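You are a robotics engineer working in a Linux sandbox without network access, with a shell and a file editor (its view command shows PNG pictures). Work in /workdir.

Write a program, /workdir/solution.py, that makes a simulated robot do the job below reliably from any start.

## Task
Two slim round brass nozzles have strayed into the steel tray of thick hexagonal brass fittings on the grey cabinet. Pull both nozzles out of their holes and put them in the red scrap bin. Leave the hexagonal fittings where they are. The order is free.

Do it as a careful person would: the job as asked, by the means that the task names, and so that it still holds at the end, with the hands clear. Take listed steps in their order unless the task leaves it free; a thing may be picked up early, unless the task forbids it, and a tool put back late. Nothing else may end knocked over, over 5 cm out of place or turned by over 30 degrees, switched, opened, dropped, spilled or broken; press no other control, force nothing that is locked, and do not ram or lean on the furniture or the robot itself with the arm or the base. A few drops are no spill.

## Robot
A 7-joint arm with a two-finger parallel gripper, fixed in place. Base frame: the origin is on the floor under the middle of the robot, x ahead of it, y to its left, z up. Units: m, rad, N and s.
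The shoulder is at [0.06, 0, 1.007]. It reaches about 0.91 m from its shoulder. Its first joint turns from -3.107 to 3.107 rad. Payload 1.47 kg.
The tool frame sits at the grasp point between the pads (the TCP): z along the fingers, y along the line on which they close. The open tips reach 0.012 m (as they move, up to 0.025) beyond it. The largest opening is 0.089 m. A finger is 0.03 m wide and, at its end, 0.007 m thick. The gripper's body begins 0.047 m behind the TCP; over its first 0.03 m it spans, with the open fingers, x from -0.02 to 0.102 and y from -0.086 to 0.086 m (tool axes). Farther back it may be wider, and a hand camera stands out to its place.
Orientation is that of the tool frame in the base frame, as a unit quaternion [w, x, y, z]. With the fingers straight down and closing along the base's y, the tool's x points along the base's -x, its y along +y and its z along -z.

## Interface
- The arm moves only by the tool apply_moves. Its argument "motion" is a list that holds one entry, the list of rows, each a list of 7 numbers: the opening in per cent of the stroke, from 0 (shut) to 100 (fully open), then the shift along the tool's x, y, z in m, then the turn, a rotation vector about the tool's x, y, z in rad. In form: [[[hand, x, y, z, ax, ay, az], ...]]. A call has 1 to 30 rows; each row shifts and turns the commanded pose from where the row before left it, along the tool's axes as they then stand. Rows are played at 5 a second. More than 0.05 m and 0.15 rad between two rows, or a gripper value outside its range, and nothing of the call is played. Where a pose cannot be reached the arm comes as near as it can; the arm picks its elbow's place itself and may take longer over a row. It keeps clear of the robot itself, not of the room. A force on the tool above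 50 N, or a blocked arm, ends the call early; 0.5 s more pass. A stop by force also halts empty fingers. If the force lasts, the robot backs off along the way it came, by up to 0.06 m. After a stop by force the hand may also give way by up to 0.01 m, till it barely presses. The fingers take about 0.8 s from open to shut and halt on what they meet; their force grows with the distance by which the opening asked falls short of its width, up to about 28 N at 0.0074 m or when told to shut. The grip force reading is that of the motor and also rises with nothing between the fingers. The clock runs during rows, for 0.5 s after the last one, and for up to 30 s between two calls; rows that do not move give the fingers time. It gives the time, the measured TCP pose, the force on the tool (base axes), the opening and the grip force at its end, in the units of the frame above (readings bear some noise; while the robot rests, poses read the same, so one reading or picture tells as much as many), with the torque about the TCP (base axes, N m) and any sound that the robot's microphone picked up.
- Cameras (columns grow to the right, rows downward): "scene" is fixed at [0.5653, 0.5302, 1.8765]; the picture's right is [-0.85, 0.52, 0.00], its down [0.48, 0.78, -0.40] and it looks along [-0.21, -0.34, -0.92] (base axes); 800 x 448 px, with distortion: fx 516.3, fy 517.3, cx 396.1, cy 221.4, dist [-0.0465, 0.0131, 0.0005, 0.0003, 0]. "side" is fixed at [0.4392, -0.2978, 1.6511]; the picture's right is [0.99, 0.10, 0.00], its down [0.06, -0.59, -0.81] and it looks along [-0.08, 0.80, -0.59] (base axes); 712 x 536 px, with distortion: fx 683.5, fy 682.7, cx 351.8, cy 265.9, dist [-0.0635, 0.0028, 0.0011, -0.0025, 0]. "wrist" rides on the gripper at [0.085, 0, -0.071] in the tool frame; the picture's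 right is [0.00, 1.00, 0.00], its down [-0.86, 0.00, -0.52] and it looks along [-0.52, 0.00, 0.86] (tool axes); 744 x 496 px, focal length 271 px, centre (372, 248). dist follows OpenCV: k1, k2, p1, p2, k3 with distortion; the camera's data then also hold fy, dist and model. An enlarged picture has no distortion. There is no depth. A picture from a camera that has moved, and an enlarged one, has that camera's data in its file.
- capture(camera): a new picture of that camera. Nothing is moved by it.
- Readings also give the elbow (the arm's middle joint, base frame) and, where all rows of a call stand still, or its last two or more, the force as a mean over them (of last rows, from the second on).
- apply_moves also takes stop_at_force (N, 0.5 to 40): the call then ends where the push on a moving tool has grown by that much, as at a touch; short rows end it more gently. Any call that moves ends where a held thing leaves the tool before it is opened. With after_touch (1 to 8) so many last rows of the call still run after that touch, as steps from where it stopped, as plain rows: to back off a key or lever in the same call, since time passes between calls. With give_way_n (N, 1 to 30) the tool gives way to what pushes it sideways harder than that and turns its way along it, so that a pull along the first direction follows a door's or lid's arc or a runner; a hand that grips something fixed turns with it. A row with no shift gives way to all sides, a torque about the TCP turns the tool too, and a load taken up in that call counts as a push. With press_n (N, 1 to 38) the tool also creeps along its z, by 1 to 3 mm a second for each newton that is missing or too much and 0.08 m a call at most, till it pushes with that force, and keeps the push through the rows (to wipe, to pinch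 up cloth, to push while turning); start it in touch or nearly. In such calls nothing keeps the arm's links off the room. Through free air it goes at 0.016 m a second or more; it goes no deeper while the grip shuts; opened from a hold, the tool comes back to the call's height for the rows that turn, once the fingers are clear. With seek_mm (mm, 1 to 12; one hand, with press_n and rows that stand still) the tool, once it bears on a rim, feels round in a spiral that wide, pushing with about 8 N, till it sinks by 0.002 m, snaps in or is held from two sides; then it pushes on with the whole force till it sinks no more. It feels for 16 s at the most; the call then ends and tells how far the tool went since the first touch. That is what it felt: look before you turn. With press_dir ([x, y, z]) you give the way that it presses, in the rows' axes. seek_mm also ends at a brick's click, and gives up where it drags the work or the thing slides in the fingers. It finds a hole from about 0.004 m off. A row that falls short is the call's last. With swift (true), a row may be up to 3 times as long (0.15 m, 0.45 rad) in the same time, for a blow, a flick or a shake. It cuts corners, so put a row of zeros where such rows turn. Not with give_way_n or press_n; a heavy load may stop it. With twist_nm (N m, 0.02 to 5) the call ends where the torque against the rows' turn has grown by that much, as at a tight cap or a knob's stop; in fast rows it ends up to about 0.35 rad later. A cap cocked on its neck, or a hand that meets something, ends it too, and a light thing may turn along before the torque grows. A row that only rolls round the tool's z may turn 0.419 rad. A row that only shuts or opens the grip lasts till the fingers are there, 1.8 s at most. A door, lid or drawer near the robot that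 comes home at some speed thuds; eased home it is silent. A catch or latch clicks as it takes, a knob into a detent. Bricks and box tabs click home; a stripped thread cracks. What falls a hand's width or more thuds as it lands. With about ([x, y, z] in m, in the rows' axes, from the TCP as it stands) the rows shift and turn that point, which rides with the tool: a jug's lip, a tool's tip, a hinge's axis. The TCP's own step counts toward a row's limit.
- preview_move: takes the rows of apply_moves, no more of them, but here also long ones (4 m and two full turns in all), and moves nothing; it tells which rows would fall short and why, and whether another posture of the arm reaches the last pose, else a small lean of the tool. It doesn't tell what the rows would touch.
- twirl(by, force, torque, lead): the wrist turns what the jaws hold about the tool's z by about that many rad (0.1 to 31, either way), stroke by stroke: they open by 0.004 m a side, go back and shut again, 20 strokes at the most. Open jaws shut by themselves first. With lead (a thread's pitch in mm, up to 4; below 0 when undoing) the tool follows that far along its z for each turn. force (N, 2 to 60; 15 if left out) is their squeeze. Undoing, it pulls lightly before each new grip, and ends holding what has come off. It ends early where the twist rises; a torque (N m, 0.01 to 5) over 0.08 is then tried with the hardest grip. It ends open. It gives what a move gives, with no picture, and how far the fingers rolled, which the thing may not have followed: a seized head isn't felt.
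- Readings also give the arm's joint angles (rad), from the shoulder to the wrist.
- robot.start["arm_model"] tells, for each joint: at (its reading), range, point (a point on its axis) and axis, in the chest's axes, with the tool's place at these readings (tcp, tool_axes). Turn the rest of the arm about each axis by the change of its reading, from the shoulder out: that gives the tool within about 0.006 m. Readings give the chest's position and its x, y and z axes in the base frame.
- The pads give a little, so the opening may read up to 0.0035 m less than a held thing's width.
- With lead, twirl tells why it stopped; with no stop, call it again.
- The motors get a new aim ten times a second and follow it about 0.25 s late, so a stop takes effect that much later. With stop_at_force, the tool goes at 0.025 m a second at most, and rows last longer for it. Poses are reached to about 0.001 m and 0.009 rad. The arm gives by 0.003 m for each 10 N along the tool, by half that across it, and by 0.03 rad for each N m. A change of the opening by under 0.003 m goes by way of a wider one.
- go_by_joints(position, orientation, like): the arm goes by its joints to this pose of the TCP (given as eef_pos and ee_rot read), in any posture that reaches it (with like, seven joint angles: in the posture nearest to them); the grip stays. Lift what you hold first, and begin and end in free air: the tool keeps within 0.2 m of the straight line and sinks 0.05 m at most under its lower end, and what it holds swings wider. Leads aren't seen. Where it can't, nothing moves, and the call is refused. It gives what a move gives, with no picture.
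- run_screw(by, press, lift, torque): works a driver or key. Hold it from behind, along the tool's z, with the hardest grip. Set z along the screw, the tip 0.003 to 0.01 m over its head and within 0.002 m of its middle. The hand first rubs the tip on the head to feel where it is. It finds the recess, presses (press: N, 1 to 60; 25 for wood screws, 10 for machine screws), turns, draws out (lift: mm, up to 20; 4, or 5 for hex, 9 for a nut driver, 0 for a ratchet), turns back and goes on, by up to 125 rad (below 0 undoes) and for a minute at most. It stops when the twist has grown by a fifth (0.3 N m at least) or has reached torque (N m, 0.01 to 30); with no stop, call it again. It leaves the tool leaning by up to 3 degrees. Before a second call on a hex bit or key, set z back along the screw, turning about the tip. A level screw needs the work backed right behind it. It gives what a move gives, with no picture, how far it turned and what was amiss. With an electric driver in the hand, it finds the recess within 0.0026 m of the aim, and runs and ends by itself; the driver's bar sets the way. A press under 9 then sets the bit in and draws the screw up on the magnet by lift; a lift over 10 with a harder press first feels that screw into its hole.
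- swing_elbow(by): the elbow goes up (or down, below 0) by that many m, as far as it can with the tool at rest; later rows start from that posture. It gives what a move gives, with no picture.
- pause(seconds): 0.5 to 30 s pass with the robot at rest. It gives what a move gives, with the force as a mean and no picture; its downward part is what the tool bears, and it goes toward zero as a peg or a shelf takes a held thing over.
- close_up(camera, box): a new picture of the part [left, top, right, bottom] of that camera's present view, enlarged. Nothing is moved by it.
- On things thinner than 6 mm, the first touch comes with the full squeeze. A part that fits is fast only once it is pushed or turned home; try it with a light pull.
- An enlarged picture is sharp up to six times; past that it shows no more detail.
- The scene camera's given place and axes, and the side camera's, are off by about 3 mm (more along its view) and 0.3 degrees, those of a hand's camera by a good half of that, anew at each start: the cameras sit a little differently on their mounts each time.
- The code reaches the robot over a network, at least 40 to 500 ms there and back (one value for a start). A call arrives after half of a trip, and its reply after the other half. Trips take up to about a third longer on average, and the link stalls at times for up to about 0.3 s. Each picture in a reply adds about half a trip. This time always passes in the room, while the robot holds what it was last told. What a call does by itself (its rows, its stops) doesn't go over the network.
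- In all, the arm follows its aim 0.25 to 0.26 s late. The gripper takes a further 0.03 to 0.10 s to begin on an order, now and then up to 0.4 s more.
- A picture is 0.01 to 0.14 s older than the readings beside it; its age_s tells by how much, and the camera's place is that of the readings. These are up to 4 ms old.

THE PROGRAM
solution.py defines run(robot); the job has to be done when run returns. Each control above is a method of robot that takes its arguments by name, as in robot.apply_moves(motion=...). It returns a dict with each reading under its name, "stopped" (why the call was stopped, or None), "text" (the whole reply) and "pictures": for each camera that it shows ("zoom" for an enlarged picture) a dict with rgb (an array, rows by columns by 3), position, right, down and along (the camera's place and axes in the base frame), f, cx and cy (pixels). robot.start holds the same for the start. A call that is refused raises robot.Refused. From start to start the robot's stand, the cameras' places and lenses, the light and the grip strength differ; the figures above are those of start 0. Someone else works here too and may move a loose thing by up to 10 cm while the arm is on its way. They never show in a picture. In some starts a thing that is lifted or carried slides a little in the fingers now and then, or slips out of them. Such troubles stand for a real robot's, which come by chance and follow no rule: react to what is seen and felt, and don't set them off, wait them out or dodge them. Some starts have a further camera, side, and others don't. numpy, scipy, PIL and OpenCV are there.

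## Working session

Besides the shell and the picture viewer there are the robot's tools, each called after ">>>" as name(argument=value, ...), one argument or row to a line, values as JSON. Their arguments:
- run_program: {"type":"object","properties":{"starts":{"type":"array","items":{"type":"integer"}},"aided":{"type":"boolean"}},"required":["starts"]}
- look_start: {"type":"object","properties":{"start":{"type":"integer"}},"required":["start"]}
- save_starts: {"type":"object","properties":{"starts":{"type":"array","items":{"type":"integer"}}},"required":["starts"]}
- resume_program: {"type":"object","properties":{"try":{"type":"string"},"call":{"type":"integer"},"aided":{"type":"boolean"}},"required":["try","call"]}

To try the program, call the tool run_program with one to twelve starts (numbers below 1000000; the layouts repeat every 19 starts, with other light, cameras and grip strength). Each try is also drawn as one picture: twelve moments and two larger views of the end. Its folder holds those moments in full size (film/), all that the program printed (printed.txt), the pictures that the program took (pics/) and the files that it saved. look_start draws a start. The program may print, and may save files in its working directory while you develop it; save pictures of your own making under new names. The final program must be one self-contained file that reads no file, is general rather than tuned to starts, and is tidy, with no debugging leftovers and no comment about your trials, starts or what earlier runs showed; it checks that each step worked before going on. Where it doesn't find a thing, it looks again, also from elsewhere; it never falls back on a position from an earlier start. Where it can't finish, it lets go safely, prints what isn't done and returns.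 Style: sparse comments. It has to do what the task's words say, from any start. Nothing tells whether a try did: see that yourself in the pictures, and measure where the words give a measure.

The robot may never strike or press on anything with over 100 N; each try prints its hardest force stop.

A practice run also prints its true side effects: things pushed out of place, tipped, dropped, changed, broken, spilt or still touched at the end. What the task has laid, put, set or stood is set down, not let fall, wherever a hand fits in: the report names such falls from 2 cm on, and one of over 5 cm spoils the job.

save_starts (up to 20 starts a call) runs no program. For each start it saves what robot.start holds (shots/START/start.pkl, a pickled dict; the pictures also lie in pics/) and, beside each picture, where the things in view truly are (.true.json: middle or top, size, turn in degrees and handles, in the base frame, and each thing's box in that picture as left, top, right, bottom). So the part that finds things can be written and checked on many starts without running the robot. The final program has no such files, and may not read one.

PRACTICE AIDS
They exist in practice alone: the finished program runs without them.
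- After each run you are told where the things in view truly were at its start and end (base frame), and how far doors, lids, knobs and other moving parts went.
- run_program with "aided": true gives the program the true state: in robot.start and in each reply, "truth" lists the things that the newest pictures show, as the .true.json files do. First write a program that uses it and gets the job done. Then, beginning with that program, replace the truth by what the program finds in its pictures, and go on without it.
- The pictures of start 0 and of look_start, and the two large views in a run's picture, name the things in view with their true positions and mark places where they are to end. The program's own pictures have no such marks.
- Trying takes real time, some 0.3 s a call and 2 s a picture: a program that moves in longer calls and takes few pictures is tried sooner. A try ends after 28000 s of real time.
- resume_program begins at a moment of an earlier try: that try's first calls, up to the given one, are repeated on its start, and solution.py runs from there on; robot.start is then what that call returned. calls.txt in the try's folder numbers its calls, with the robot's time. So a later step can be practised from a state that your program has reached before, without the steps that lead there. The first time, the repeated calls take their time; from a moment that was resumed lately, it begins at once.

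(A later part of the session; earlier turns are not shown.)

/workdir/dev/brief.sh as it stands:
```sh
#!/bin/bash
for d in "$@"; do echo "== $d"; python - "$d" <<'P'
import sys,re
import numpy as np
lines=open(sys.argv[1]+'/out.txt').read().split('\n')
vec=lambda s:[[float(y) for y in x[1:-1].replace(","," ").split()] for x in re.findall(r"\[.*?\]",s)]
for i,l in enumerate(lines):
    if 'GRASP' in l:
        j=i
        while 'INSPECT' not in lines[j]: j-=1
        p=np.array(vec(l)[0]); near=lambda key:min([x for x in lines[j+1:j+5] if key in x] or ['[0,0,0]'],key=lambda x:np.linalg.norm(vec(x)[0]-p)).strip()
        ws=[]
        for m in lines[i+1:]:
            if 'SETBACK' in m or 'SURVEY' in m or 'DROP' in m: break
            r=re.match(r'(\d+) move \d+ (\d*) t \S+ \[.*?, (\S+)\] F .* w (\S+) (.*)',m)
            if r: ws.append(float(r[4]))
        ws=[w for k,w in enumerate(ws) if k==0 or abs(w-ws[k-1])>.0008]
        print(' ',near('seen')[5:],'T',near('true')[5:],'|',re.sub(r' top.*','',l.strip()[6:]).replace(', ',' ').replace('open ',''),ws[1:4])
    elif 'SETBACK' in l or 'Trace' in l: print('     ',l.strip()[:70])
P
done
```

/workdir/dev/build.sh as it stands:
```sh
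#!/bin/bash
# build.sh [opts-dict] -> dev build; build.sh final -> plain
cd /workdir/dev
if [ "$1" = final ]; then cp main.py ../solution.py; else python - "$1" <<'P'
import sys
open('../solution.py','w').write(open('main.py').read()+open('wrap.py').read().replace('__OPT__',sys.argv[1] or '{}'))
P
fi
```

>>> run_program(
  starts=[80,156,61,142,165,147,114],
  aided=true,
)

```text
start 80: the program ran to its end; ended at 4 s after 1 calls; force stops 0; side effects: none; picture: runs/023_start80/film.png
truly, at the start (base frame, m): brass nozzle middle [0.461, 0.465, 0.979], turned -135.0 degrees; scrap bin middle [0.543, 0.303, 1.028], turned -45.0 degrees; brass nozzle middle [0.382, 0.387, 0.979], turned -135.0 degrees; brass fitting middle [0.513, 0.517, 0.979], turned 98.0 degrees; brass fitting middle [0.538, 0.492, 0.979], turned -22.0 degrees; brass fitting middle [0.565, 0.466, 0.979], turned 47.0 degrees; brass fitting middle [0.538, 0.544, 0.979], turned 164.0 degrees
truly, at the end (base frame, m): brass nozzle middle [0.461, 0.465, 0.979], turned -135.0 degrees; scrap bin middle [0.543, 0.303, 1.028], turned -45.0 degrees; brass nozzle middle [0.382, 0.387, 0.979], turned -135.0 degrees; brass fitting middle [0.617, 0.414, 0.979], turned 105.0 degrees; brass fitting middle [0.591, 0.44, 0.979], turned -78.0 degrees; finished parts tray middle [0.578, 0.426, 0.965], turned -135.0 degrees; brass fitting middle [0.565, 0.466, 0.979], turned 47.0 degrees; brass fitting middle [0.538, 0.492, 0.979], turned -22.0 degrees; brass fitting middle [0.669, 0.413, 0.979], turned -133.0 degrees; brass fitting middle [0.643, 0.44, 0.979], turned -136.0 degrees; brass fitting middle [0.695, 0.387, 0.979], turned 115.0 degrees; brass fitting middle [0.617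, 0.465, 0.979], turned -18.0 degrees; brass fitting middle [0.513, 0.517, 0.979], turned 98.0 degrees
[-0.33  0.66  1.98  0.83 -0.92  2.37 -2.15] [-0.09 -0.17  1.28] [-0.09 -0.17  1.27] z [-0.08 -0.1  -0.99]
[-0.32  0.45  1.58  0.95 -0.74  2.31 -1.78] [-0.1  -0.17  1.26] [-0.1  -0.17  1.25] z [-0.22 -0.23 -0.95]
[-0.22  0.25  1.19  1.07 -0.55  2.25 -1.41] [-0.11 -0.17  1.24] [-0.13 -0.16  1.24] z [-0.3  -0.27 -0.92]
[-0.05  0.04  0.79  1.19 -0.37  2.19 -1.03] [-0.14 -0.16  1.24] [-0.16 -0.15  1.25] z [-0.26 -0.23 -0.94]
[ 0.18 -0.16  0.4   1.31 -0.18  2.14 -0.66] [-0.18 -0.15  1.26] [-0.21 -0.14  1.28] z [-0.11 -0.11 -0.99]
[ 0.48 -0.37  0.    1.43  0.    2.08 -0.29] [-0.23 -0.13  1.29] [1. 0. 0.]

start 156: the program ran to its end; ended at 5 s after 1 calls; force stops 0; side effects: none; picture: runs/023_start156/film.png
truly, at the start (base frame, m): brass nozzle middle [0.461, 0.465, 0.979], turned -135.0 degrees; scrap bin middle [0.543, 0.303, 1.028], turned -45.0 degrees; brass nozzle middle [0.382, 0.387, 0.979], turned -135.0 degrees; brass fitting middle [0.513, 0.517, 0.979], turned 98.0 degrees; brass fitting middle [0.538, 0.492, 0.979], turned -22.0 degrees
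truly, at the end (base frame, m): brass nozzle middle [0.461, 0.465, 0.979], turned -135.0 degrees; scrap bin middle [0.543, 0.303, 1.028], turned -45.0 degrees; brass nozzle middle [0.382, 0.387, 0.979], turned -135.0 degrees; brass fitting middle [0.617, 0.414, 0.979], turned 105.0 degrees; brass fitting middle [0.591, 0.44, 0.979], turned -78.0 degrees; finished parts tray middle [0.578, 0.426, 0.965], turned -135.0 degrees; brass fitting middle [0.565, 0.466, 0.979], turned 47.0 degrees; brass fitting middle [0.538, 0.492, 0.979], turned -22.0 degrees; brass fitting middle [0.669, 0.413, 0.979], turned -133.0 degrees; brass fitting middle [0.643, 0.44, 0.979], turned -136.0 degrees; brass fitting middle [0.695, 0.387, 0.979], turned 115.0 degrees; brass fitting middle [0.617, 0.465, 0.979], turned -18.0 degrees; brass fitting middle [0.513, 0.517, 0.979], turned 98.0 degrees; brass fitting middle [0.59, 0.492, 0.979], turned 112.0 degrees
[-0.23  0.73  2.12  0.8  -1.1   2.44 -2.1 ] [-0.09 -0.17  1.28] [-0.09 -0.16  1.28] z [-0.06 -0.1  -0.99]
[-0.26  0.55  1.76  0.9  -0.91  2.38 -1.8 ] [-0.1  -0.17  1.27] [-0.1  -0.16  1.26] z [-0.19 -0.25 -0.95]
[-0.22  0.36  1.41  1.01 -0.73  2.32 -1.5 ] [-0.11 -0.16  1.25] [-0.12 -0.16  1.24] z [-0.29 -0.31 -0.91]
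[-0.12  0.18  1.06  1.11 -0.55  2.26 -1.2 ] [-0.13 -0.16  1.24] [-0.14 -0.15  1.24] z [-0.32 -0.3  -0.9 ]
[ 0.04 -0.    0.71  1.22 -0.37  2.2  -0.9 ] [-0.16 -0.15  1.25] [-0.17 -0.14  1.26] z [-0.26 -0.24 -0.94]
[ 0.24 -0.19  0.35  1.32 -0.18  2.14 -0.59] [-0.19 -0.14  1.27] [-0.21 -0.13  1.28] z [-0.1  -0.1  -0.99]
[ 0.49 -0.37  0.    1.43  0.    2.08 -0.29] [-0.23 -0.13  1.29] [ 1. -0.  0.]

start 61: the program ran to its end; ended at 4 s after 1 calls; force stops 0; side effects: none; picture: runs/023_start61/film.png
truly, at the start (base frame, m): brass nozzle middle [0.461, 0.465, 0.979], turned -135.0 degrees; scrap bin middle [0.543, 0.303, 1.028], turned -45.0 degrees; brass nozzle middle [0.382, 0.387, 0.979], turned -135.0 degrees; brass fitting middle [0.513, 0.517, 0.979], turned 98.0 degrees; brass fitting middle [0.538, 0.492, 0.979], turned -22.0 degrees; brass fitting middle [0.565, 0.466, 0.979], turned 47.0 degrees; brass fitting middle [0.538, 0.544, 0.979], turned 164.0 degrees; brass fitting middle [0.591, 0.44, 0.979], turned -78.0 degrees; brass fitting middle [0.564, 0.517, 0.979], turned 32.0 degrees; finished parts tray middle [0.578, 0.426, 0.965], turned -135.0 degrees
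truly, at the end (base frame, m): brass nozzle middle [0.461, 0.465, 0.979], turned -135.0 degrees; scrap bin middle [0.543, 0.303, 1.028], turned -45.0 degrees; brass nozzle middle [0.382, 0.387, 0.979], turned -135.0 degrees; brass fitting middle [0.617, 0.414, 0.979], turned 105.0 degrees; brass fitting middle [0.591, 0.44, 0.979], turned -78.0 degrees; finished parts tray middle [0.578, 0.426, 0.965], turned -135.0 degrees; brass fitting middle [0.565, 0.466, 0.979], turned 47.0 degrees; brass fitting middle [0.538, 0.492, 0.979], turned -22.0 degrees; brass fitting middle [0.669, 0.413, 0.979], turned -133.0 degrees; brass fitting middle [0.643, 0.44, 0.979], turned -136.0 degrees; brass fitting middle [0.695, 0.387, 0.979], turned 115.0 degrees; brass fitting middle [0.617, 0.465, 0.979], turned -18.0 degrees; brass fitting middle [0.513, 0.517, 0.979], turned 98.0 degrees; brass fitting middle [0.59, 0.492, 0.979], turned 112.0 degrees
[ 0.21  0.19  0.38  0.85 -0.08  2.12 -2.6 ] [-0.08 -0.17  1.28] [-0.12 -0.16  1.29] z [-0.02 -0.03 -1.  ]
[ 0.32 -0.09  0.19  1.14 -0.04  2.1  -1.44] [-0.15 -0.15  1.29] [-0.19 -0.14  1.29] z [-0.01 -0.04 -1.  ]
[ 0.49 -0.37  0.    1.43  0.    2.08 -0.29] [-0.23 -0.13  1.29] [ 1. -0.  0.]

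start 142: the program ran to its end; ended at 4 s after 1 calls; force stops 0; side effects: none; picture: runs/023_start142/film.png
truly, at the start (base frame, m): brass nozzle middle [0.496, 0.501, 0.979], turned -135.0 degrees; scrap bin middle [0.578, 0.338, 1.028], turned -45.0 degrees; brass nozzle middle [0.418, 0.422, 0.979], turned -135.0 degrees
truly, at the end (base frame, m): brass nozzle middle [0.496, 0.501, 0.979], turned -135.0 degrees; scrap bin middle [0.578, 0.338, 1.028], turned -45.0 degrees; brass nozzle middle [0.418, 0.422, 0.979], turned -135.0 degrees
[-1.8  -0.97  0.47  1.28  0.83  2.61  2.38] [-0.3  -0.15  1.29] [-0.32 -0.14  1.3 ] z [ 0.03 -0.03 -1.  ]
[-1.55 -0.87  0.39  1.31  0.69  2.52  1.92] [-0.34 -0.13  1.32] [-0.36 -0.12  1.33] z [ 0.1  -0.06 -0.99]
[-1.19 -0.77  0.31  1.33  0.56  2.44  1.45] [-0.38 -0.12  1.33] [-0.39 -0.11  1.34] z [ 0.15 -0.04 -0.99]
[-0.72 -0.67  0.24  1.36  0.42  2.35  0.99] [-0.39 -0.11  1.34] [-0.39 -0.11  1.34] z [ 0.15  0.02 -0.99]
[-0.25 -0.57  0.16  1.38  0.28  2.26  0.52] [-0.38 -0.12  1.33] [-0.37 -0.13  1.32] z [ 0.1   0.05 -0.99]
[ 0.12 -0.47  0.08  1.41  0.14  2.17  0.06] [-0.34 -0.13  1.31] [-0.32 -0.14  1.3 ] z [ 0.04  0.03 -1.  ]
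[ 0.38 -0.37  0.    1.43  0.    2.08 -0.4 ] [-0.3  -0.15  1.29] [1. 0. 0.]

start 165: the program ran to its end; ended at 4 s after 1 calls; force stops 0; side effects: none; picture: runs/023_start165/film.png
truly, at the start (base frame, m): brass nozzle middle [0.567, 0.501, 0.979], turned -135.0 degrees; scrap bin middle [0.649, 0.338, 1.028], turned -45.0 degrees; brass nozzle middle [0.489, 0.422, 0.979], turned -135.0 degrees
truly, at the end (base frame, m): brass nozzle middle [0.567, 0.501, 0.979], turned -135.0 degrees; scrap bin middle [0.649, 0.338, 1.028], turned -45.0 degrees; brass nozzle middle [0.489, 0.422, 0.979], turned -135.0 degrees
[-1.53 -0.82  0.6   1.34  0.66  2.41  2.57] [-0.36 -0.12  1.29] [-0.37 -0.11  1.3 ] z [ 0.03 -0.03 -1.  ]
[-1.22 -0.73  0.48  1.36  0.53  2.34  1.96] [-0.39 -0.1   1.31] [-0.4  -0.09  1.32] z [ 0.08 -0.04 -1.  ]
[-0.83 -0.64  0.36  1.38  0.39  2.28  1.35] [-0.41 -0.09  1.33] [-0.41 -0.09  1.33] z [ 0.11 -0.01 -0.99]
[-0.39 -0.55  0.24  1.39  0.26  2.21  0.74] [-0.41 -0.09  1.32] [-0.4  -0.1   1.32] z [ 0.09  0.02 -1.  ]
[-0.   -0.46  0.12  1.41  0.13  2.15  0.13] [-0.39 -0.1   1.31] [-0.37 -0.11  1.3 ] z [ 0.04  0.02 -1.  ]
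[ 0.31 -0.37  0.    1.43  0.    2.08 -0.48] [-0.35 -0.12  1.29] [1. 0. 0.]

start 147: the program ran to its end; ended at 7 s after 3 calls; force stops 0; side effects: none; picture: runs/023_start147/film.png
truly, at the start (base frame, m): brass nozzle middle [0.461, 0.536, 0.979], turned -135.0 degrees; scrap bin middle [0.543, 0.373, 1.028], turned -45.0 degrees; brass nozzle middle [0.383, 0.457, 0.979], turned -135.0 degrees
truly, at the end (base frame, m): brass nozzle middle [0.461, 0.536, 0.979], turned -135.0 degrees; scrap bin middle [0.543, 0.373, 1.028], turned -45.0 degrees; brass nozzle middle [0.383, 0.457, 0.979], turned -135.0 degrees
[ 2.44 -0.85 -0.58  1.32 -0.7   2.45 -1.69] [-0.27 -0.16  1.29] [-0.3  -0.16  1.3 ] z [ 0.04  0.   -1.  ]
[ 2.12 -0.76 -0.46  1.35 -0.56  2.38 -1.41] [-0.32 -0.15  1.32] [-0.33 -0.15  1.32] z [ 0.09 -0.03 -1.  ]
[ 1.71 -0.66 -0.35  1.37 -0.42  2.3  -1.12] [-0.34 -0.15  1.33] [-0.35 -0.15  1.33] z [ 0.1  -0.07 -0.99]
[ 1.24 -0.56 -0.23  1.39 -0.28  2.23 -0.84] [-0.34 -0.15  1.33] [-0.33 -0.15  1.32] z [ 0.06 -0.08 -1.  ]
[ 0.83 -0.47 -0.12  1.41 -0.14  2.15 -0.56] [-0.32 -0.15  1.31] [-0.3  -0.16  1.3 ] z [ 0.02 -0.04 -1.  ]
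[ 0.52 -0.37  0.    1.43  0.    2.08 -0.27] [-0.27 -0.16  1.29] [1. 0. 0.]

start 114: the program ran to its end; ended at 3 s after 1 calls; force stops 0; side effects: none; picture: runs/023_start114/film.png
truly, at the start (base frame, m): brass nozzle middle [0.461, 0.465, 0.979], turned -135.0 degrees; scrap bin middle [0.543, 0.303, 1.028], turned -45.0 degrees; brass nozzle middle [0.382, 0.387, 0.979], turned -135.0 degrees
truly, at the end (base frame, m): brass nozzle middle [0.461, 0.465, 0.979], turned -135.0 degrees; scrap bin middle [0.543, 0.303, 1.028], turned -45.0 degrees; brass nozzle middle [0.382, 0.387, 0.979], turned -135.0 degrees
[ 1.81 -0.67 -0.63  1.39 -0.5   2.26 -2.18] [-0.26 -0.17  1.29] [-0.27 -0.17  1.3 ] z [ 0.03 -0.01 -1.  ]
[ 1.46 -0.59 -0.47  1.4  -0.37  2.22 -1.76] [-0.28 -0.16  1.31] [-0.29 -0.15  1.31] z [ 0.05 -0.04 -1.  ]
[ 1.05 -0.52 -0.32  1.41 -0.25  2.17 -1.33] [-0.29 -0.15  1.31] [-0.29 -0.15  1.31] z [ 0.03 -0.05 -1.  ]
[ 0.65 -0.45 -0.16  1.42 -0.12  2.13 -0.9 ] [-0.28 -0.16  1.3 ] [-0.27 -0.16  1.3 ] z [ 0.01 -0.03 -1.  ]
[ 0.31 -0.37  0.    1.43  0.    2.08 -0.48] [-0.26 -0.17  1.29] [1. 0. 0.]
```

```bash
cd /workdir/dev; ./build.sh; cp main.py main_v4.py
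```

```text
(no output)
```

>>> run_program(
  starts=[80,142,114,52,105,148],
  aided=true,
)

```text
start 80: the program ran to its end; ended at 740 s after 329 calls; force stops 0; side effects: stand nozzle on the floor; picture: runs/024_start80/film.png
truly, at the start (base frame, m): brass nozzle middle [0.461, 0.465, 0.979], turned -135.0 degrees; scrap bin middle [0.543, 0.303, 1.028], turned -45.0 degrees; brass nozzle middle [0.382, 0.387, 0.979], turned -135.0 degrees; brass fitting middle [0.513, 0.517, 0.979], turned 98.0 degrees; brass fitting middle [0.538, 0.492, 0.979], turned -22.0 degrees; brass fitting middle [0.565, 0.466, 0.979], turned 47.0 degrees; brass fitting middle [0.538, 0.544, 0.979], turned 164.0 degrees
truly, at the end (base frame, m): brass nozzle middle [0.659, 0.556, 0.011], turned 103.0 degrees; scrap bin middle [0.543, 0.303, 1.028], turned -45.0 degrees; brass nozzle middle [0.561, 0.323, 0.995], turned -149.0 degrees
Setback: the nozzle slipped out of the fingers
Setback: a nozzle is not to be seen
Setback: a nozzle is not to be seen
Setback: there is no clear way to the nozzle
Setback: the fingers met something on the way to the nozzle
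Setback: the fingers met something on the way to the nozzle
Setback: the fingers met something on the way to the nozzle
Setback: the fingers met something on the way to the nozzle
Setback: the fingers met something on the way to the nozzle
Setback: the fingers met something on the way to the nozzle
Setback: the fingers met something on the way to the nozzle
Setback: the fingers met something on the way to the nozzle
Setback: the arm met something
Setback: the arm met something
Setback: the arm met something
Setback: the arm met something
Setback: the arm met something
Setback: the arm met something
Setback: the arm met something
Not done: 1 of 2 nozzles were last seen in the scrap bin.

start 142: the program ran to its end; ended at 6 s after 3 calls; force stops 0; side effects: none; picture: runs/024_start142/film.png
truly, at the start (base frame, m): brass nozzle middle [0.496, 0.501, 0.979], turned -135.0 degrees; scrap bin middle [0.578, 0.338, 1.028], turned -45.0 degrees; brass nozzle middle [0.418, 0.422, 0.979], turned -135.0 degrees
truly, at the end (base frame, m): brass nozzle middle [0.496, 0.501, 0.979], turned -135.0 degrees; scrap bin middle [0.578, 0.338, 1.028], turned -45.0 degrees; brass nozzle middle [0.418, 0.422, 0.979], turned -135.0 degrees
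Giving up: it found no way there; nothing moved
Not done: 0 of 2 nozzles were last seen in the scrap bin.

start 114: the program ran to its end; ended at 138 s after 68 calls; force stops 0; side effects: none; picture: runs/024_start114/film.png
truly, at the start (base frame, m): brass nozzle middle [0.461, 0.465, 0.979], turned -135.0 degrees; scrap bin middle [0.543, 0.303, 1.028], turned -45.0 degrees; brass nozzle middle [0.382, 0.387, 0.979], turned -135.0 degrees
truly, at the end (base frame, m): brass nozzle middle [0.563, 0.324, 0.995], turned -147.0 degrees; scrap bin middle [0.543, 0.303, 1.028], turned -45.0 degrees; brass nozzle middle [0.531, 0.291, 0.995], turned -134.0 degrees
Both nozzles are in the scrap bin.

start 52: the program ran to its end; ended at 754 s after 358 calls; force stops 0; side effects: none; picture: runs/024_start52/film.png
truly, at the start (base frame, m): brass nozzle middle [0.461, 0.536, 0.979], turned -135.0 degrees; scrap bin middle [0.543, 0.373, 1.028], turned -45.0 degrees; brass nozzle middle [0.382, 0.458, 0.979], turned -135.0 degrees
truly, at the end (base frame, m): brass nozzle middle [0.534, 0.369, 0.981], turned -38.0 degrees; scrap bin middle [0.543, 0.373, 1.028], turned -45.0 degrees; brass nozzle middle [0.573, 0.403, 0.995], turned -124.0 degrees
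Setback: the nozzle slipped out of the fingers
Setback: the nozzle slipped out of the fingers
Setback: the fingers met something on the way to the nozzle
Setback: the fingers met something on the way to the nozzle
Setback: the nozzle slipped out of the fingers
Setback: the nozzle slipped out of the fingers
Setback: the nozzle slipped out of the fingers
Both nozzles are in the scrap bin.

start 105: the program ran to its end; ended at 137 s after 70 calls; force stops 0; side effects: none; picture: runs/024_start105/film.png
truly, at the start (base frame, m): brass nozzle middle [0.567, 0.501, 0.979], turned -135.0 degrees; scrap bin middle [0.649, 0.338, 1.028], turned -45.0 degrees; brass nozzle middle [0.489, 0.422, 0.979], turned -135.0 degrees
truly, at the end (base frame, m): brass nozzle middle [0.668, 0.359, 0.995], turned -147.0 degrees; scrap bin middle [0.649, 0.338, 1.028], turned -45.0 degrees; brass nozzle middle [0.637, 0.328, 0.995], turned -146.0 degrees
Both nozzles are in the scrap bin.

start 148: the program ran to its end; ended at 146 s after 67 calls; force stops 0; side effects: none; picture: runs/024_start148/film.png
truly, at the start (base frame, m): brass nozzle middle [0.496, 0.501, 0.979], turned -135.0 degrees; scrap bin middle [0.578, 0.338, 1.028], turned -45.0 degrees; brass nozzle middle [0.418, 0.422, 0.979], turned -135.0 degrees
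truly, at the end (base frame, m): brass nozzle middle [0.594, 0.356, 0.995], turned -145.0 degrees; scrap bin middle [0.578, 0.338, 1.028], turned -45.0 degrees; brass nozzle middle [0.565, 0.326, 0.995], turned -149.0 degrees
Both nozzles are in the scrap bin.
```

```bash
cd /workdir; cat runs/024_start142/out.txt | cut -c1-200; dev/brief.sh runs/024_start80 runs/024_start52 | cut -c1-230; sed -n 1,75p runs/024_start80/out.txt | cut -c1-170 | tail -52
```

```text
   (spot_bin 4.9s)
1 move 5  t 3.7 [-0.2945, -0.1558, 1.2869] F [-0.5, -0.9, 0.7] w 0.0887  
2 joints t 5.2 [-0.3379, -0.1366, 1.3167] [-1.536, -0.864, 0.398, 1.312, 0.684, 2.515, 1.922] elbow [-0.4067, 0.0803, 1.2355] None
== runs/024_start80
  [0.1109, -0.0003, 0.9781] [0.0, 0.0, 1.0] 0.75 T [0.111, -0.0007, 0.979] 0 | 2.94 [0.102 -0.0016 1.0068] x [0.75 0.11 0.65] z [0.64 0.09 -0.76] 0.04 0.016  [0.0151, 0.014, 0.0001]
      SETBACK the nozzle slipped out of the fingers
  [0.0006, 0.0005, 0.9786] [0.0, 0.0, 1.0] 0.87 T [0.0, 0.0, 0.979] 0 | 2.91 [-0.0107 -0.0018 1.0059] x [0.84 0.17 0.52] z [0.51 0.1 -0.85] 0.04 0.016  [0.0154, 0.0271, 0.0887]
      SETBACK a nozzle is not to be seen
      SETBACK a nozzle is not to be seen
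      SETBACK there is no clear way to the nozzle
  [0.1834, -0.086, 0.9734] [-0.08, -0.98, 0.19] 0.65 T [0.0813, -0.1718, 0.995] 0 | 0.01 [0.1874 -0.0651 1.0055] x [0.9 -0.26 0.34] z [0.18 -0.49 -0.85] 0.0 0.0 ROLL [-0.051  0.004  0.   ] []
      SETBACK the fingers met something on the way to the nozzle
  [0.1832, -0.086, 0.9734] [-0.09, -0.98, 0.19] 0.65 T [0.0813, -0.1718, 0.995] 0 | -0.05 [0.1872 -0.0658 1.0058] x [0.98 0.18 0.1] z [0.18 -0.49 -0.85] 0.0 0.0 ROLL [-0.049  0.005  0.   ] []
      SETBACK the fingers met something on the way to the nozzle
  [0.1834, -0.0864, 0.9736] [-0.09, -0.98, 0.19] 0.67 T [0.0813, -0.1718, 0.995] 0 | -0.39 [0.1865 -0.0645 1.0054] x [0.77 0.63 -0.08] z [0.19 -0.35 -0.92] 0.0 0.0 ROLL [-0.027  0.002  0.   ] []
      SETBACK the fingers met something on the way to the nozzle
  [0.184, -0.0127, 0.9729] [-0.05, -0.99, 0.12] 0.46 T [0.0813, -0.1718, 0.995] 0 | 1.26 [0.179 -0.0306 0.9947] x [0.02 1.0 0.0] z [0.21 0.0 -0.98] 0.024 0.016  []
      SETBACK the fingers met something on the way to the nozzle
  [0.1832, -0.0862, 0.9741] [-0.09, -0.98, 0.19] 0.66 T [0.0813, -0.1718, 0.995] 0 | -0.46 [0.1852 -0.0699 1.0084] x [0.58 -0.65 0.5] z [0.18 -0.49 -0.85] 0.0 0.0 ROLL [-0.024  0.002  0.   ] []
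      SETBACK the fingers met something on the way to the nozzle
  [0.1836, -0.0127, 0.9733] [-0.04, -0.99, 0.14] 0.51 T [0.0813, -0.1718, 0.995] 0 | 1.04 [0.1763 -0.0126 0.9924] x [0.93 0.02 0.36] z [0.36 0.0 -0.93] 0.064 0.0515 PINCH [-0.04   0.003  0.007] []
      SETBACK the fingers met something on the way to the nozzle
  [0.1823, -0.0859, 0.9776] [-0.06, -0.96, 0.26] 0.59 T [0.0813, -0.1718, 0.995] 0 | 0.15 [0.178 -0.0676 0.9975] x [0.08 0.94 -0.34] z [0.2 -0.35 -0.92] 0.028 0.0218 PINCH [-0.003  0.04   0.007] []
      SETBACK the fingers met something on the way to the nozzle
  [0.1825, -0.0493, 0.974] [-0.12, -0.98, 0.13] 0.65 T [0.0813, -0.1718, 0.995] 0 | 0.5 [0.1769 -0.046 0.9974] x [0.59 0.81 0.02] z [0.21 -0.12 -0.97] 0.048 0.031 PINCH [-0.028  0.028  0.007] []
      SETBACK the fingers met something on the way to the nozzle
  [0.1825, -0.086, 0.977] [-0.07, -0.97, 0.24] 0.65 T [0.0813, -0.1718, 0.995] 0 | -0.44 [0.1724 -0.0623 1.0043] x [0.79 -0.45 0.43] z [0.18 -0.49 -0.85] 0.0 0.0 ROLL [-0.022  0.002  0.   ] []
      SETBACK the arm met something
  [0.1837, -0.0869, 0.9715] [-0.01, -0.99, -0.14] 0.64 T [0.0813, -0.1718, 0.995] 0 | -0.43 [0.1719 -0.0693 1.0026] x [0.97 -0.04 0.23] z [0.18 -0.49 -0.85] 0.0 0.0 ROLL [-0.018  0.     0.   ] []
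      SETBACK the arm met something
  [0.1831, -0.0863, 0.9734] [-0.08, -0.98, 0.19] 0.64 T [0.0813, -0.1718, 0.995] 0 | -0.48 [0.1748 -0.0701 1.0056] x [0.79 0.59 -0.17] z [0.18 -0.49 -0.85] 0.0 0.0 ROLL [-0.024  0.002  0.   ] []
      SETBACK the arm met something
  [0.184, -0.0117, 0.9725] [-0.02, -0.99, 0.12] 0.51 T [0.0813, -0.1718, 0.995] 0 | 0.82 [0.1799 -0.0114 0.9922] x [0.94 -0.26 0.2] z [0.21 -0.0 -0.98] 0.064 0.052 PINCH [-0.028  0.002  0.007] []
      SETBACK the arm met something
  [0.1831, -0.0491, 0.975] [-0.12, -0.98, 0.14] 0.67 T [0.0813, -0.1718, 0.995] 0 | 0.46 [0.1759 -0.0637 0.9992] x [0.16 0.93 -0.32] z [0.19 -0.35 -0.92] 0.024 0.016  []
      SETBACK the arm met something
  [0.1824, -0.0869, 0.978] [-0.07, -0.96, 0.25] 0.6 T [0.0813, -0.1718, 0.995] 0 | -0.53 [0.175 -0.0612 1.0061] x [0.89 0.29 0.36] z [0.46 -0.44 -0.77] 0.0 0.0 ROLL [-0.048  0.004  0.   ] []
      SETBACK the arm met something
  [0.1833, -0.0872, 0.9722] [-0.01, -0.99, -0.14] 0.68 T [0.0813, -0.1718, 0.995] 0 | -0.52 [0.1859 -0.0654 1.0039] x [0.98 0.18 0.1] z [0.18 -0.49 -0.85] 0.0 0.0 ROLL [-0.048  0.001  0.   ] []
      SETBACK the arm met something
== runs/024_start52
  [0.1111, -0.0013, 0.9777] [0.0, 0.0, 1.0] 0.85 T [0.111, -0.0007, 0.979] 0 | 2.94 [0.0998 -0.0036 1.005] x [0.84 0.17 0.52] z [0.51 0.1 -0.85] 0.04 0.016  [0.0151, 0.0]
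      SETBACK the nozzle slipped out of the fingers
  [0.0003, -0.0003, 0.9794] [0.0, 0.0, 1.0] 0.87 T [0.0, 0.0, 0.979] 0 | 2.86 [-0.0069 -0.0003 1.0094] x [0.86 0.0 0.52] z [0.52 0.0 -0.86] 0.03 0.016  [0.0154, 0.0]
      SETBACK the nozzle slipped out of the fingers
  [0.0004, 0.0003, 0.9785] [0.0, 0.0, 1.0] 0.86 T [-0.0007, 0.0007, 0.979] 0 | 2.84 [-0.0015 0.0003 1.0053] x [0.98 -0.0 0.21] z [0.21 -0.0 -0.98] 0.03 0.016  [0.0157, 0.0274, 0.0889]
  [0.128, 0.0263, 0.9751] [0.96, 0.25, -0.13] 0.89 T [0.1273, 0.0269, 0.977] 97 | -0.19 [0.1194 0.0177 1.0121] x [0.86 -0.11 0.49] z [0.5 0.21 -0.84] 0.0 0.0 ROLL [ 0.003 -0.012 -0.   ] [0.0887]
  [0.1286, 0.0272, 0.9751] [0.97, 0.22, -0.08] 0.9 T [0.1273, 0.0283, 0.977] 90 | -0.19 [0.1019 0.0197 0.9999] x [0.74 0.13 0.66] z [0.63 0.19 -0.75] 0.0 0.0 ROLL [ 0.003 -0.012 -0.   ] []
      SETBACK the fingers met something on the way to the nozzle
  [0.1343, 0.0286, 0.9752] [0.97, 0.21, -0.13] 0.89 T [0.1336, 0.029, 0.977] 97 | -0.33 [0.1119 0.0196 1.0057] x [0.91 0.18 0.37] z [0.36 0.11 -0.93] 0.0 0.0 ROLL [ 0.001 -0.006 -0.   ] [0.0886]
  [0.1426, 0.0235, 0.9751] [0.96, 0.26, -0.12] 0.89 T [0.1421, 0.0247, 0.977] 97 | -0.03 [0.1272 0.0131 1.0085] x [0.7 -0.56 0.45] z [0.63 0.19 -0.75] 0.0 0.0 ROLL [ 0.005 -0.018 -0.   ] []
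      SETBACK the fingers met something on the way to the nozzle
  [0.1435, 0.0247, 0.9755] [0.96, 0.26, -0.13] 0.89 T [0.1428, 0.0255, 0.976] 97 | -0.07 [0.1386 0.0176 1.013] x [0.91 -0.28 0.32] z [0.36 0.11 -0.93] 0.0 0.0 ROLL [ 0.004 -0.014 -0.   ] [0.0886]
  [0.1498, 0.0175, 0.9752] [0.93, 0.35, -0.13] 0.91 T [0.1492, 0.0177, 0.977] 97 | 0.49 [0.1292 0.0024 0.9976] x [0.39 0.92 0.08] z [0.21 -0.0 -0.98] 0.044 0.0289 PINCH [-0.033 -0.023  0.007] [0.0297, 0.0443, 0.0888]
  [0.1168, -0.006, 0.9741] [0.89, 0.43, -0.11] 0.9 T [0.116, -0.0057, 0.976] 96 | 2.15 [0.1152 -0.0072 0.9967] x [0.88 0.42 0.24] z [0.21 0.12 -0.97] 0.036 0.022  [0.0225, 0.0001]
      SETBACK the nozzle slipped out of the fingers
  [0.1499, -0.0162, 0.9764] [0.43, 0.88, -0.17] 0.89 T [0.1506, -0.0163, 0.977] 97 | 1.72 [0.1335 -0.0397 0.9993] x [0.41 0.91 -0.03] z [0.21 -0.12 -0.97] 0.031 0.0166  [0.0164, 0.0]
      SETBACK the nozzle slipped out of the fingers
  [0.1492, -0.031, 0.9714] [0.34, 0.93, -0.13] 0.91 T [0.1492, -0.0318, 0.974] 91 | 0.51 [0.1388 -0.0276 0.9984] x [0.29 0.96 -0.01] z [0.36 -0.11 -0.93] 0.036 0.0219 PINCH [-0.04   0.003  0.007] [0.0366, 0.0207, 0.0355]
  [0.1142, -0.0287, 0.974] [0.28, 0.95, -0.13] 0.92 T [0.1138, -0.029, 0.974] 91 | 1.82 [0.1113 -0.0306 0.9969] x [0.27 0.96 0.03] z [0.1 -0.0 -0.99] 0.046 0.022  [0.0216, 0.0002]
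      SETBACK the nozzle slipped out of the fingers
  [0.1147, -0.0354, 0.9757] [0.2, 0.96, -0.18] 0.92 T [0.1153, -0.0361, 0.976] 95 | 1.79 [0.1105 -0.0322 0.9967] x [-0.08 1.0 -0.01] z [0.1 0.0 -0.99] 0.046 0.022  [0.0221, 0.0213, 0.0329]
     seen [0.0007, 0.0006, 0.9792] [-0.03, 0.02, 1.0] 0.86
     seen [0.1109, -0.0003, 0.9781] [0.0, 0.0, 1.0] 0.75
     true [0.111, -0.0007, 0.979] 0
     true [0.0, 0.0, 0.979] 0
   (inspect 9.9s)
16 preview every row is in reach
   GRASP 2.94 [0.102, -0.0016, 1.0068] x [0.75, 0.11, 0.65] z [0.64, 0.09, -0.76] open 0.04 0.016  top [0.102, -0.0016, 1.1646]
   (choose_contact 9.0s)
17 move 2  t 40.8 [0.1015, -0.0021, 1.1633] F [-0.4, 0.1, -0.4] w 0.0401  
18 move 4  t 42.2 [0.1013, -0.0023, 1.0574] F [0.4, 0.2, 0.2] w 0.0401  
19 close_up 5 q [0.574, -0.003, 0.281] elbow [-0.4473, -0.041, 1.3009]
20 move 6 5 t 44.2 [0.1012, -0.0019, 1.0313] F [0.2, -0.3, -0.2] w 0.0401  
21 move 9 4 t 46.5 [0.103, -0.002, 1.0064] F [0.0, -0.1, -0.3] w 0.0401  
22 move 2  t 47.9 [0.103, -0.002, 1.0067] F [0.4, 0.3, 0.7] w 0.0151  
23 move 6 10 t 49.7 [0.101, -0.0011, 1.0323] F [-0.3, -0.5, -0.7] w 0.0151  
24 move 1  t 50.6 [0.1018, -0.0019, 1.0562] F [-0.4, -0.9, -0.9] w 0.0151  
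25 move 4  t 52.0 [0.1017, -0.0027, 1.1635] F [-0.2, 0.7, -0.6] w 0.014  
26 move 6  t 53.1 [0.0903, -0.0457, 1.165] F [1.4, -1.9, 0.2] w 0.0001 stopped in row 3: the held thing left the tool; the commanded pose is now the measured one 
      q [0.518, -0.084, 0.237, 1.85, 0.154, 0.71, -0.216] elbow [-0.473, -0.0401, 1.3045]
27 move 5  t 54.7 [0.0576, -0.1691, 1.1626] F [-0.3, 0.0, 0.1] w 0.0001  
28 move 1  t 55.5 [0.0569, -0.1723, 1.164] F [0.1, -0.3, 0.1] w 0.0001  
29 capture 6 q [0.405, -0.063, 0.11] elbow [-0.4673, -0.053, 1.3021]
   SETBACK the nozzle slipped out of the fingers
30 move 2  t 57.4 [0.0564, -0.172, 1.1642] F [0.9, -0.4, 0.2] w 0.0886  
31 move 2  t 58.4 [0.0351, -0.174, 1.2] F [0.9, -0.8, -0.4] w 0.0886  
32 capture 7 q [0.393, -0.112, 0.098] elbow [-0.4811, -0.0499, 1.3051]
33 move 5  t 60.1 [0.0874, -0.0352, 1.202] F [0.7, -0.2, -0.5] w 0.0886  
34 capture 8 q [0.522, 0.007, 0.286] elbow [-0.448, -0.0453, 1.2997]
35 move 5  t 62.0 [-0.0359, -0.0391, 1.1976] F [0.5, 0.2, 1.2] w 0.0886  
36 capture 9 q [0.524, -0.429, 0.213] elbow [-0.571, -0.0179, 1.2926]
   SURVEY bin [0.0524, -0.1726, 0.9646] 44.9 tray [0.1672, -0.1099, 0.9646] 44.9 occ 42
     seen [0.0006, 0.0005, 0.9787] [-0.02, 0.03, 1.0] 0.87
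     true [0.3154, -0.0764, 0.011] 97
     true [0.0, 0.0, 0.979] 0
   (survey 15.4s)
37 move 2  t 70.3 [-0.004, 0.0004, 1.1637] F [-0.7, 0.3, -0.9] w 0.0886  
38 close_up 10 q [0.518, -0.339, 0.319] elbow [-0.5455, -0.0161, 1.3002]
   INSPECT bin [0.0524, -0.1726, 0.9646] 44.9 tray [0.1672, -0.1099, 0.9646] 44.9 occ 42
     seen [0.0006, 0.0005, 0.9786] [0.0, 0.0, 1.0] 0.87
     true [0.3154, -0.0764, 0.011] 97
     true [0.0, 0.0, 0.979] 0
   (inspect 9.9s)
39 preview every row is in reach
   GRASP 2.91 [-0.0107, -0.0018, 1.0059] x [0.84, 0.17, 0.52] z [0.51, 0.1, -0.85] open 0.04 0.016  top [-0.0107, -0.0018, 1.1646]
   (choose_contact 13.0s)
40 move 2  t 78.3 [-0.0107, -0.0011, 1.1651] F [-0.1, 0.3, 0.3] w 0.0398  
41 move 4  t 79.7 [-0.0105, -0.0021, 1.0568] F [-0.9, 0.0, 0.2] w 0.0398  
42 close_up 11 q [0.609, -0.332, 0.229] elbow [-0.5484, -0.0267, 1.3004]
43 move 6 5 t 81.7 [-0.0114, -0.0019, 1.029] F [-0.1, -0.3, 0.3] w 0.0398  
44 move 1 5 t 82.6 [-0.011, -0.0025, 1.0312] F [0.1, -0.4, -0.3] w 0.0398  
45 move 9 4 t 85.0 [-0.0107, -0.0012, 1.0065] F [-0.2, -0.3, 0.4] w 0.0398  
46 move 2  t 86.4 [-0.0107, -0.0012, 1.0065] F [0.7, -0.7, 0.2] w 0.0154  
```

View /workdir/runs/024_start80/film.png

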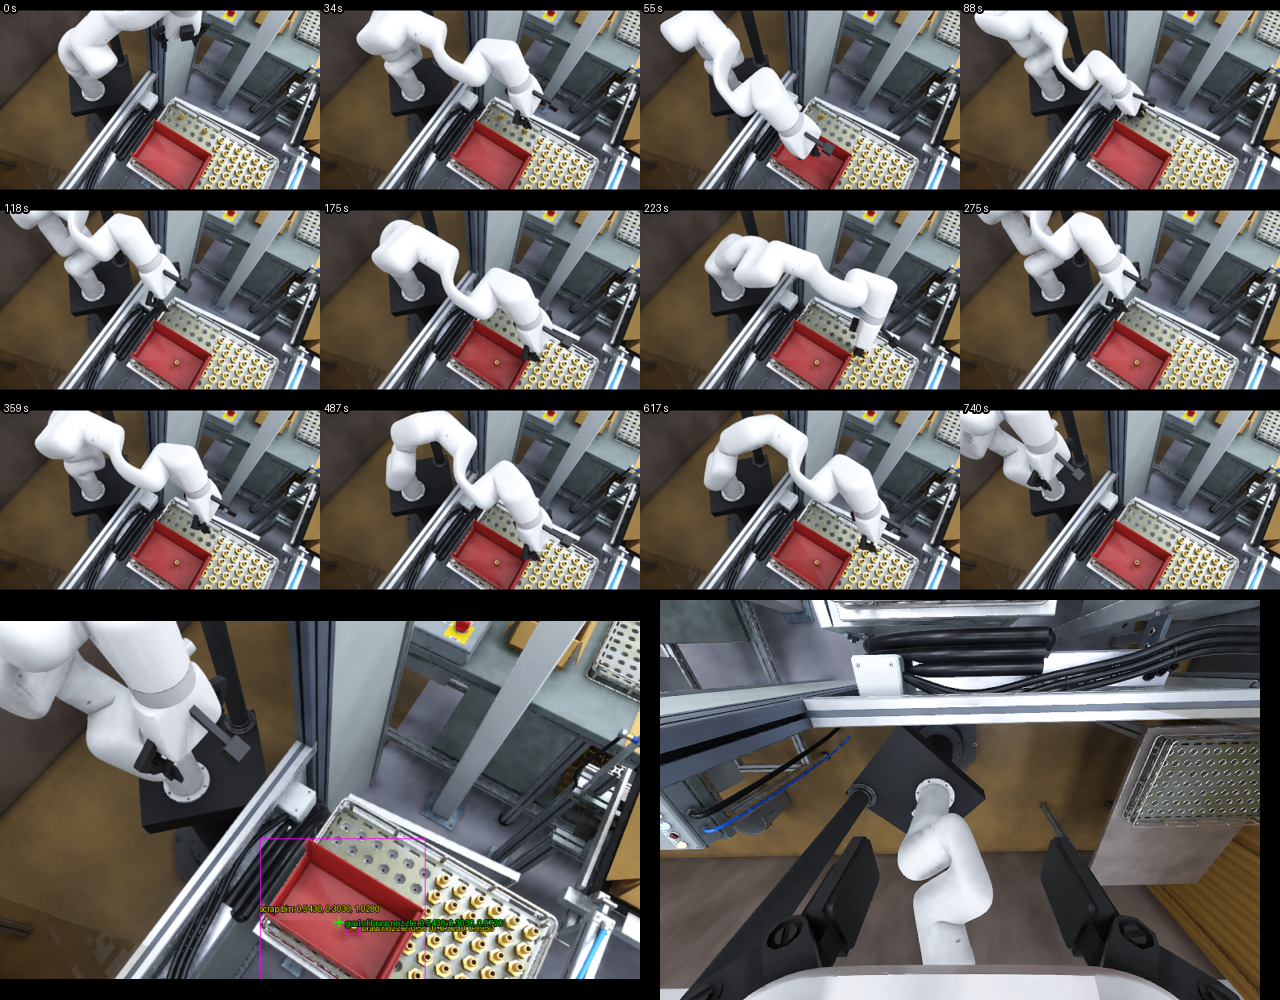

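```bash
cd /workdir; cat > dev/slips.py <<'P'
import sys,re,glob
import numpy as np
vec=lambda s:[[float(y) for y in x[1:-1].replace(","," ").split()] for x in re.findall(r"\[.*?\]",s)]
for d in sys.argv[1:]:
    try: lines=open(d+'/out.txt').read().split('\n')
    except: continue
    out=[]
    for i,l in enumerate(lines):
        if 'GRASP' in l and 'ROLL' not in l and 'PINCH' not in l:
            g=vec(l); ws=[]; touch=None; lost=None; prev=None
            for m in lines[i+1:]:
                if 'SURVEY' in m or 'DROP' in m or 'GRASP' in m: break
                r=re.match(r'(\d+) move \d+ (\d*) t (\S+) (\[.*?\]) F .* w (\S+) (.*)',m)
                if not r: continue
                p=vec(r[4])[0]; w=float(r[5])
                if ws or (prev is not None and w<prev-.004):
                    if ws and w>ws[-1]+.004: break
                    if not ws or abs(w-ws[-1])>.0005: ws.append(w)
                    if w<.005 and lost is None: lost=p
                    if 'as much as' in r[6] and p[1]<-.11: touch=p[2]
                prev=w
            if ws: out.append('z%.3f t%.2f %s %s'%(g[0][2],g[2][0],[round(1000*w,1) for w in ws],('LOST v%.2f z%.2f'%tuple(lost[1:])) if lost else 'down %s'%touch))
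    if any('LOST' in o for o in out) or '-a' in sys.argv: print(d[5:]); [print('    ',o) for o in out]
P
python dev/slips.py runs/00[5-9]* runs/01* runs/02*; python dev/slips.py -a runs/011* runs/016* runs/020* runs/024* | grep -o "z1.0.*down.*" | sort | awk '{print $1,$2,$NF}' | tr '\n' ';'
```

```text
011_start13
     z1.004 t0.52 [15.5, 0.0] LOST v-0.00 z1.16
     z1.003 t0.52 [15.6, 14.5, 0.0] LOST v0.00 z1.06
     z0.995 t0.19 [21.9, 0.2] LOST v0.01 z1.02
     z0.997 t0.10 [21.8, 0.0] LOST v-0.03 z1.02
     z0.999 t0.31 [16.8] down None
     z1.000 t0.45 [21.4, 0.2] LOST v-0.03 z1.16
     z0.996 t0.10 [15.2] down None
011_start24
     z1.005 t0.52 [15.3, 0.0] LOST v0.00 z1.16
     z1.005 t0.52 [15.6] down None
     z1.005 t0.52 [15.6] down None
012_start1
     z1.004 t0.52 [15.6] down None
     z1.004 t0.52 [15.6] down None
     z0.996 t0.00 [23.5, 24.2, 25.3, 0.0] LOST v0.04 z1.05
     z1.000 t0.36 [18.7, 16.4, 0.4] LOST v0.02 z1.04
     z0.996 t0.00 [21.5] down None
     z1.001 t0.43 [16.7] down None
012_start5
     z1.004 t0.52 [15.8, 0.0] LOST v-0.00 z1.17
     z1.003 t0.52 [15.6] down None
     z0.993 t-0.00 [21.7, 0.0] LOST v-0.02 z1.07
     z0.993 t0.00 [21.9, 0.0] LOST v-0.02 z1.16
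     z0.998 t0.52 [22.1, 0.3] LOST v-0.02 z1.17
     z0.991 t-0.00 [21.5] down None
     z0.995 t0.19 [21.7] down None
012_start6
     z1.004 t0.52 [15.6] down None
     z1.015 t0.52 [15.4] down None
     z1.004 t0.52 [15.7] down None
     z0.998 t0.10 [22.1, 0.0] LOST v-0.03 z1.16
     z0.995 t-0.00 [21.7, 0.1] LOST v-0.17 z1.17
013_start10
     z1.003 t0.52 [15.5, 0.0] LOST v0.00 z1.02
     z1.004 t0.52 [15.6] down None
     z0.997 t0.17 [16.6] down None
     z0.998 t0.31 [10.2, 0.0] LOST v0.01 z1.07
     z0.996 t0.19 [15.2, 0.0] LOST v0.00 z1.17
     z0.998 t0.16 [22.5] down None
016_start105
     z1.004 t0.52 [15.7, 0.2] LOST v-0.14 z1.16
     z1.013 t0.63 [15.7] down 1.0305
     z0.995 t0.10 [16.8, 0.1] LOST v-0.02 z1.04
     z0.997 t0.20 [21.7] down 1.0046
020_start101
     z1.004 t0.52 [15.8, 0.0] LOST v-0.00 z1.05
     z1.008 t0.52 [15.5, 0.0] LOST v-0.00 z1.03
     z0.995 t0.00 [21.8] down 1.0034
     z0.997 t0.36 [21.5, 0.2] LOST v0.00 z1.02
     z0.994 t0.10 [15.3, 0.1] LOST v0.00 z1.17
     z1.000 t0.63 [22.3] down 1.0047
024_start52
     z1.005 t0.51 [15.1, 0.0] LOST v-0.00 z1.06
     z1.009 t0.52 [15.4, 0.0] LOST v0.00 z1.03
     z1.005 t0.21 [15.7] down 1.0335
     z0.997 t0.21 [22.5, 21.9, 0.1] LOST v-0.17 z1.17
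     z0.999 t0.21 [16.4, 0.0] LOST v-0.04 z1.02
     z0.997 t0.10 [21.6, 20.9, 0.2] LOST v-0.03 z1.03
     z0.997 t0.10 [22.1, 21.3] down 1.0081
024_start80
     z1.007 t0.64 [15.1, 14.0, 0.1] LOST v-0.05 z1.17
     z1.006 t0.51 [15.4] down 1.025
z1.000 t0.63 1.0047;z1.003 t0.52 1.023;z1.003 t0.52 None;z1.004 t0.52 1.0223;z1.004 t0.52 1.0233;z1.004 t0.52 None;z1.004 t0.52 None;z1.004 t0.52 1.0233;z1.004 t0.52 None;z1.004 t0.52 None;z1.004 t0.52 1.0233;z1.004 t0.52 1.0233;z1.004 t0.52 1.0234;z1.004 t0.52 1.0234;z1.004 t0.52 None;z1.004 t0.52 1.0229;z1.004 t0.52 1.0233;z1.004 t0.52 1.0235;z1.004 t0.52 None;z1.004 t0.52 None;z1.004 t0.52 1.0235;z1.005 t0.21 1.0335;z1.005 t0.51 1.0216;z1.005 t0.52 1.0225;z1.005 t0.52 1.0228;z1.005 t0.52 1.0228;z1.005 t0.52 None;z1.005 t0.52 None;z1.006 t0.51 1.0221;z1.006 t0.51 1.0216;z1.006 t0.51 1.025;z1.007 t0.51 1.0258;z1.007 t0.64 1.0255;z1.010 t0.52 1.0257;z1.013 t0.63 1.0305;
```

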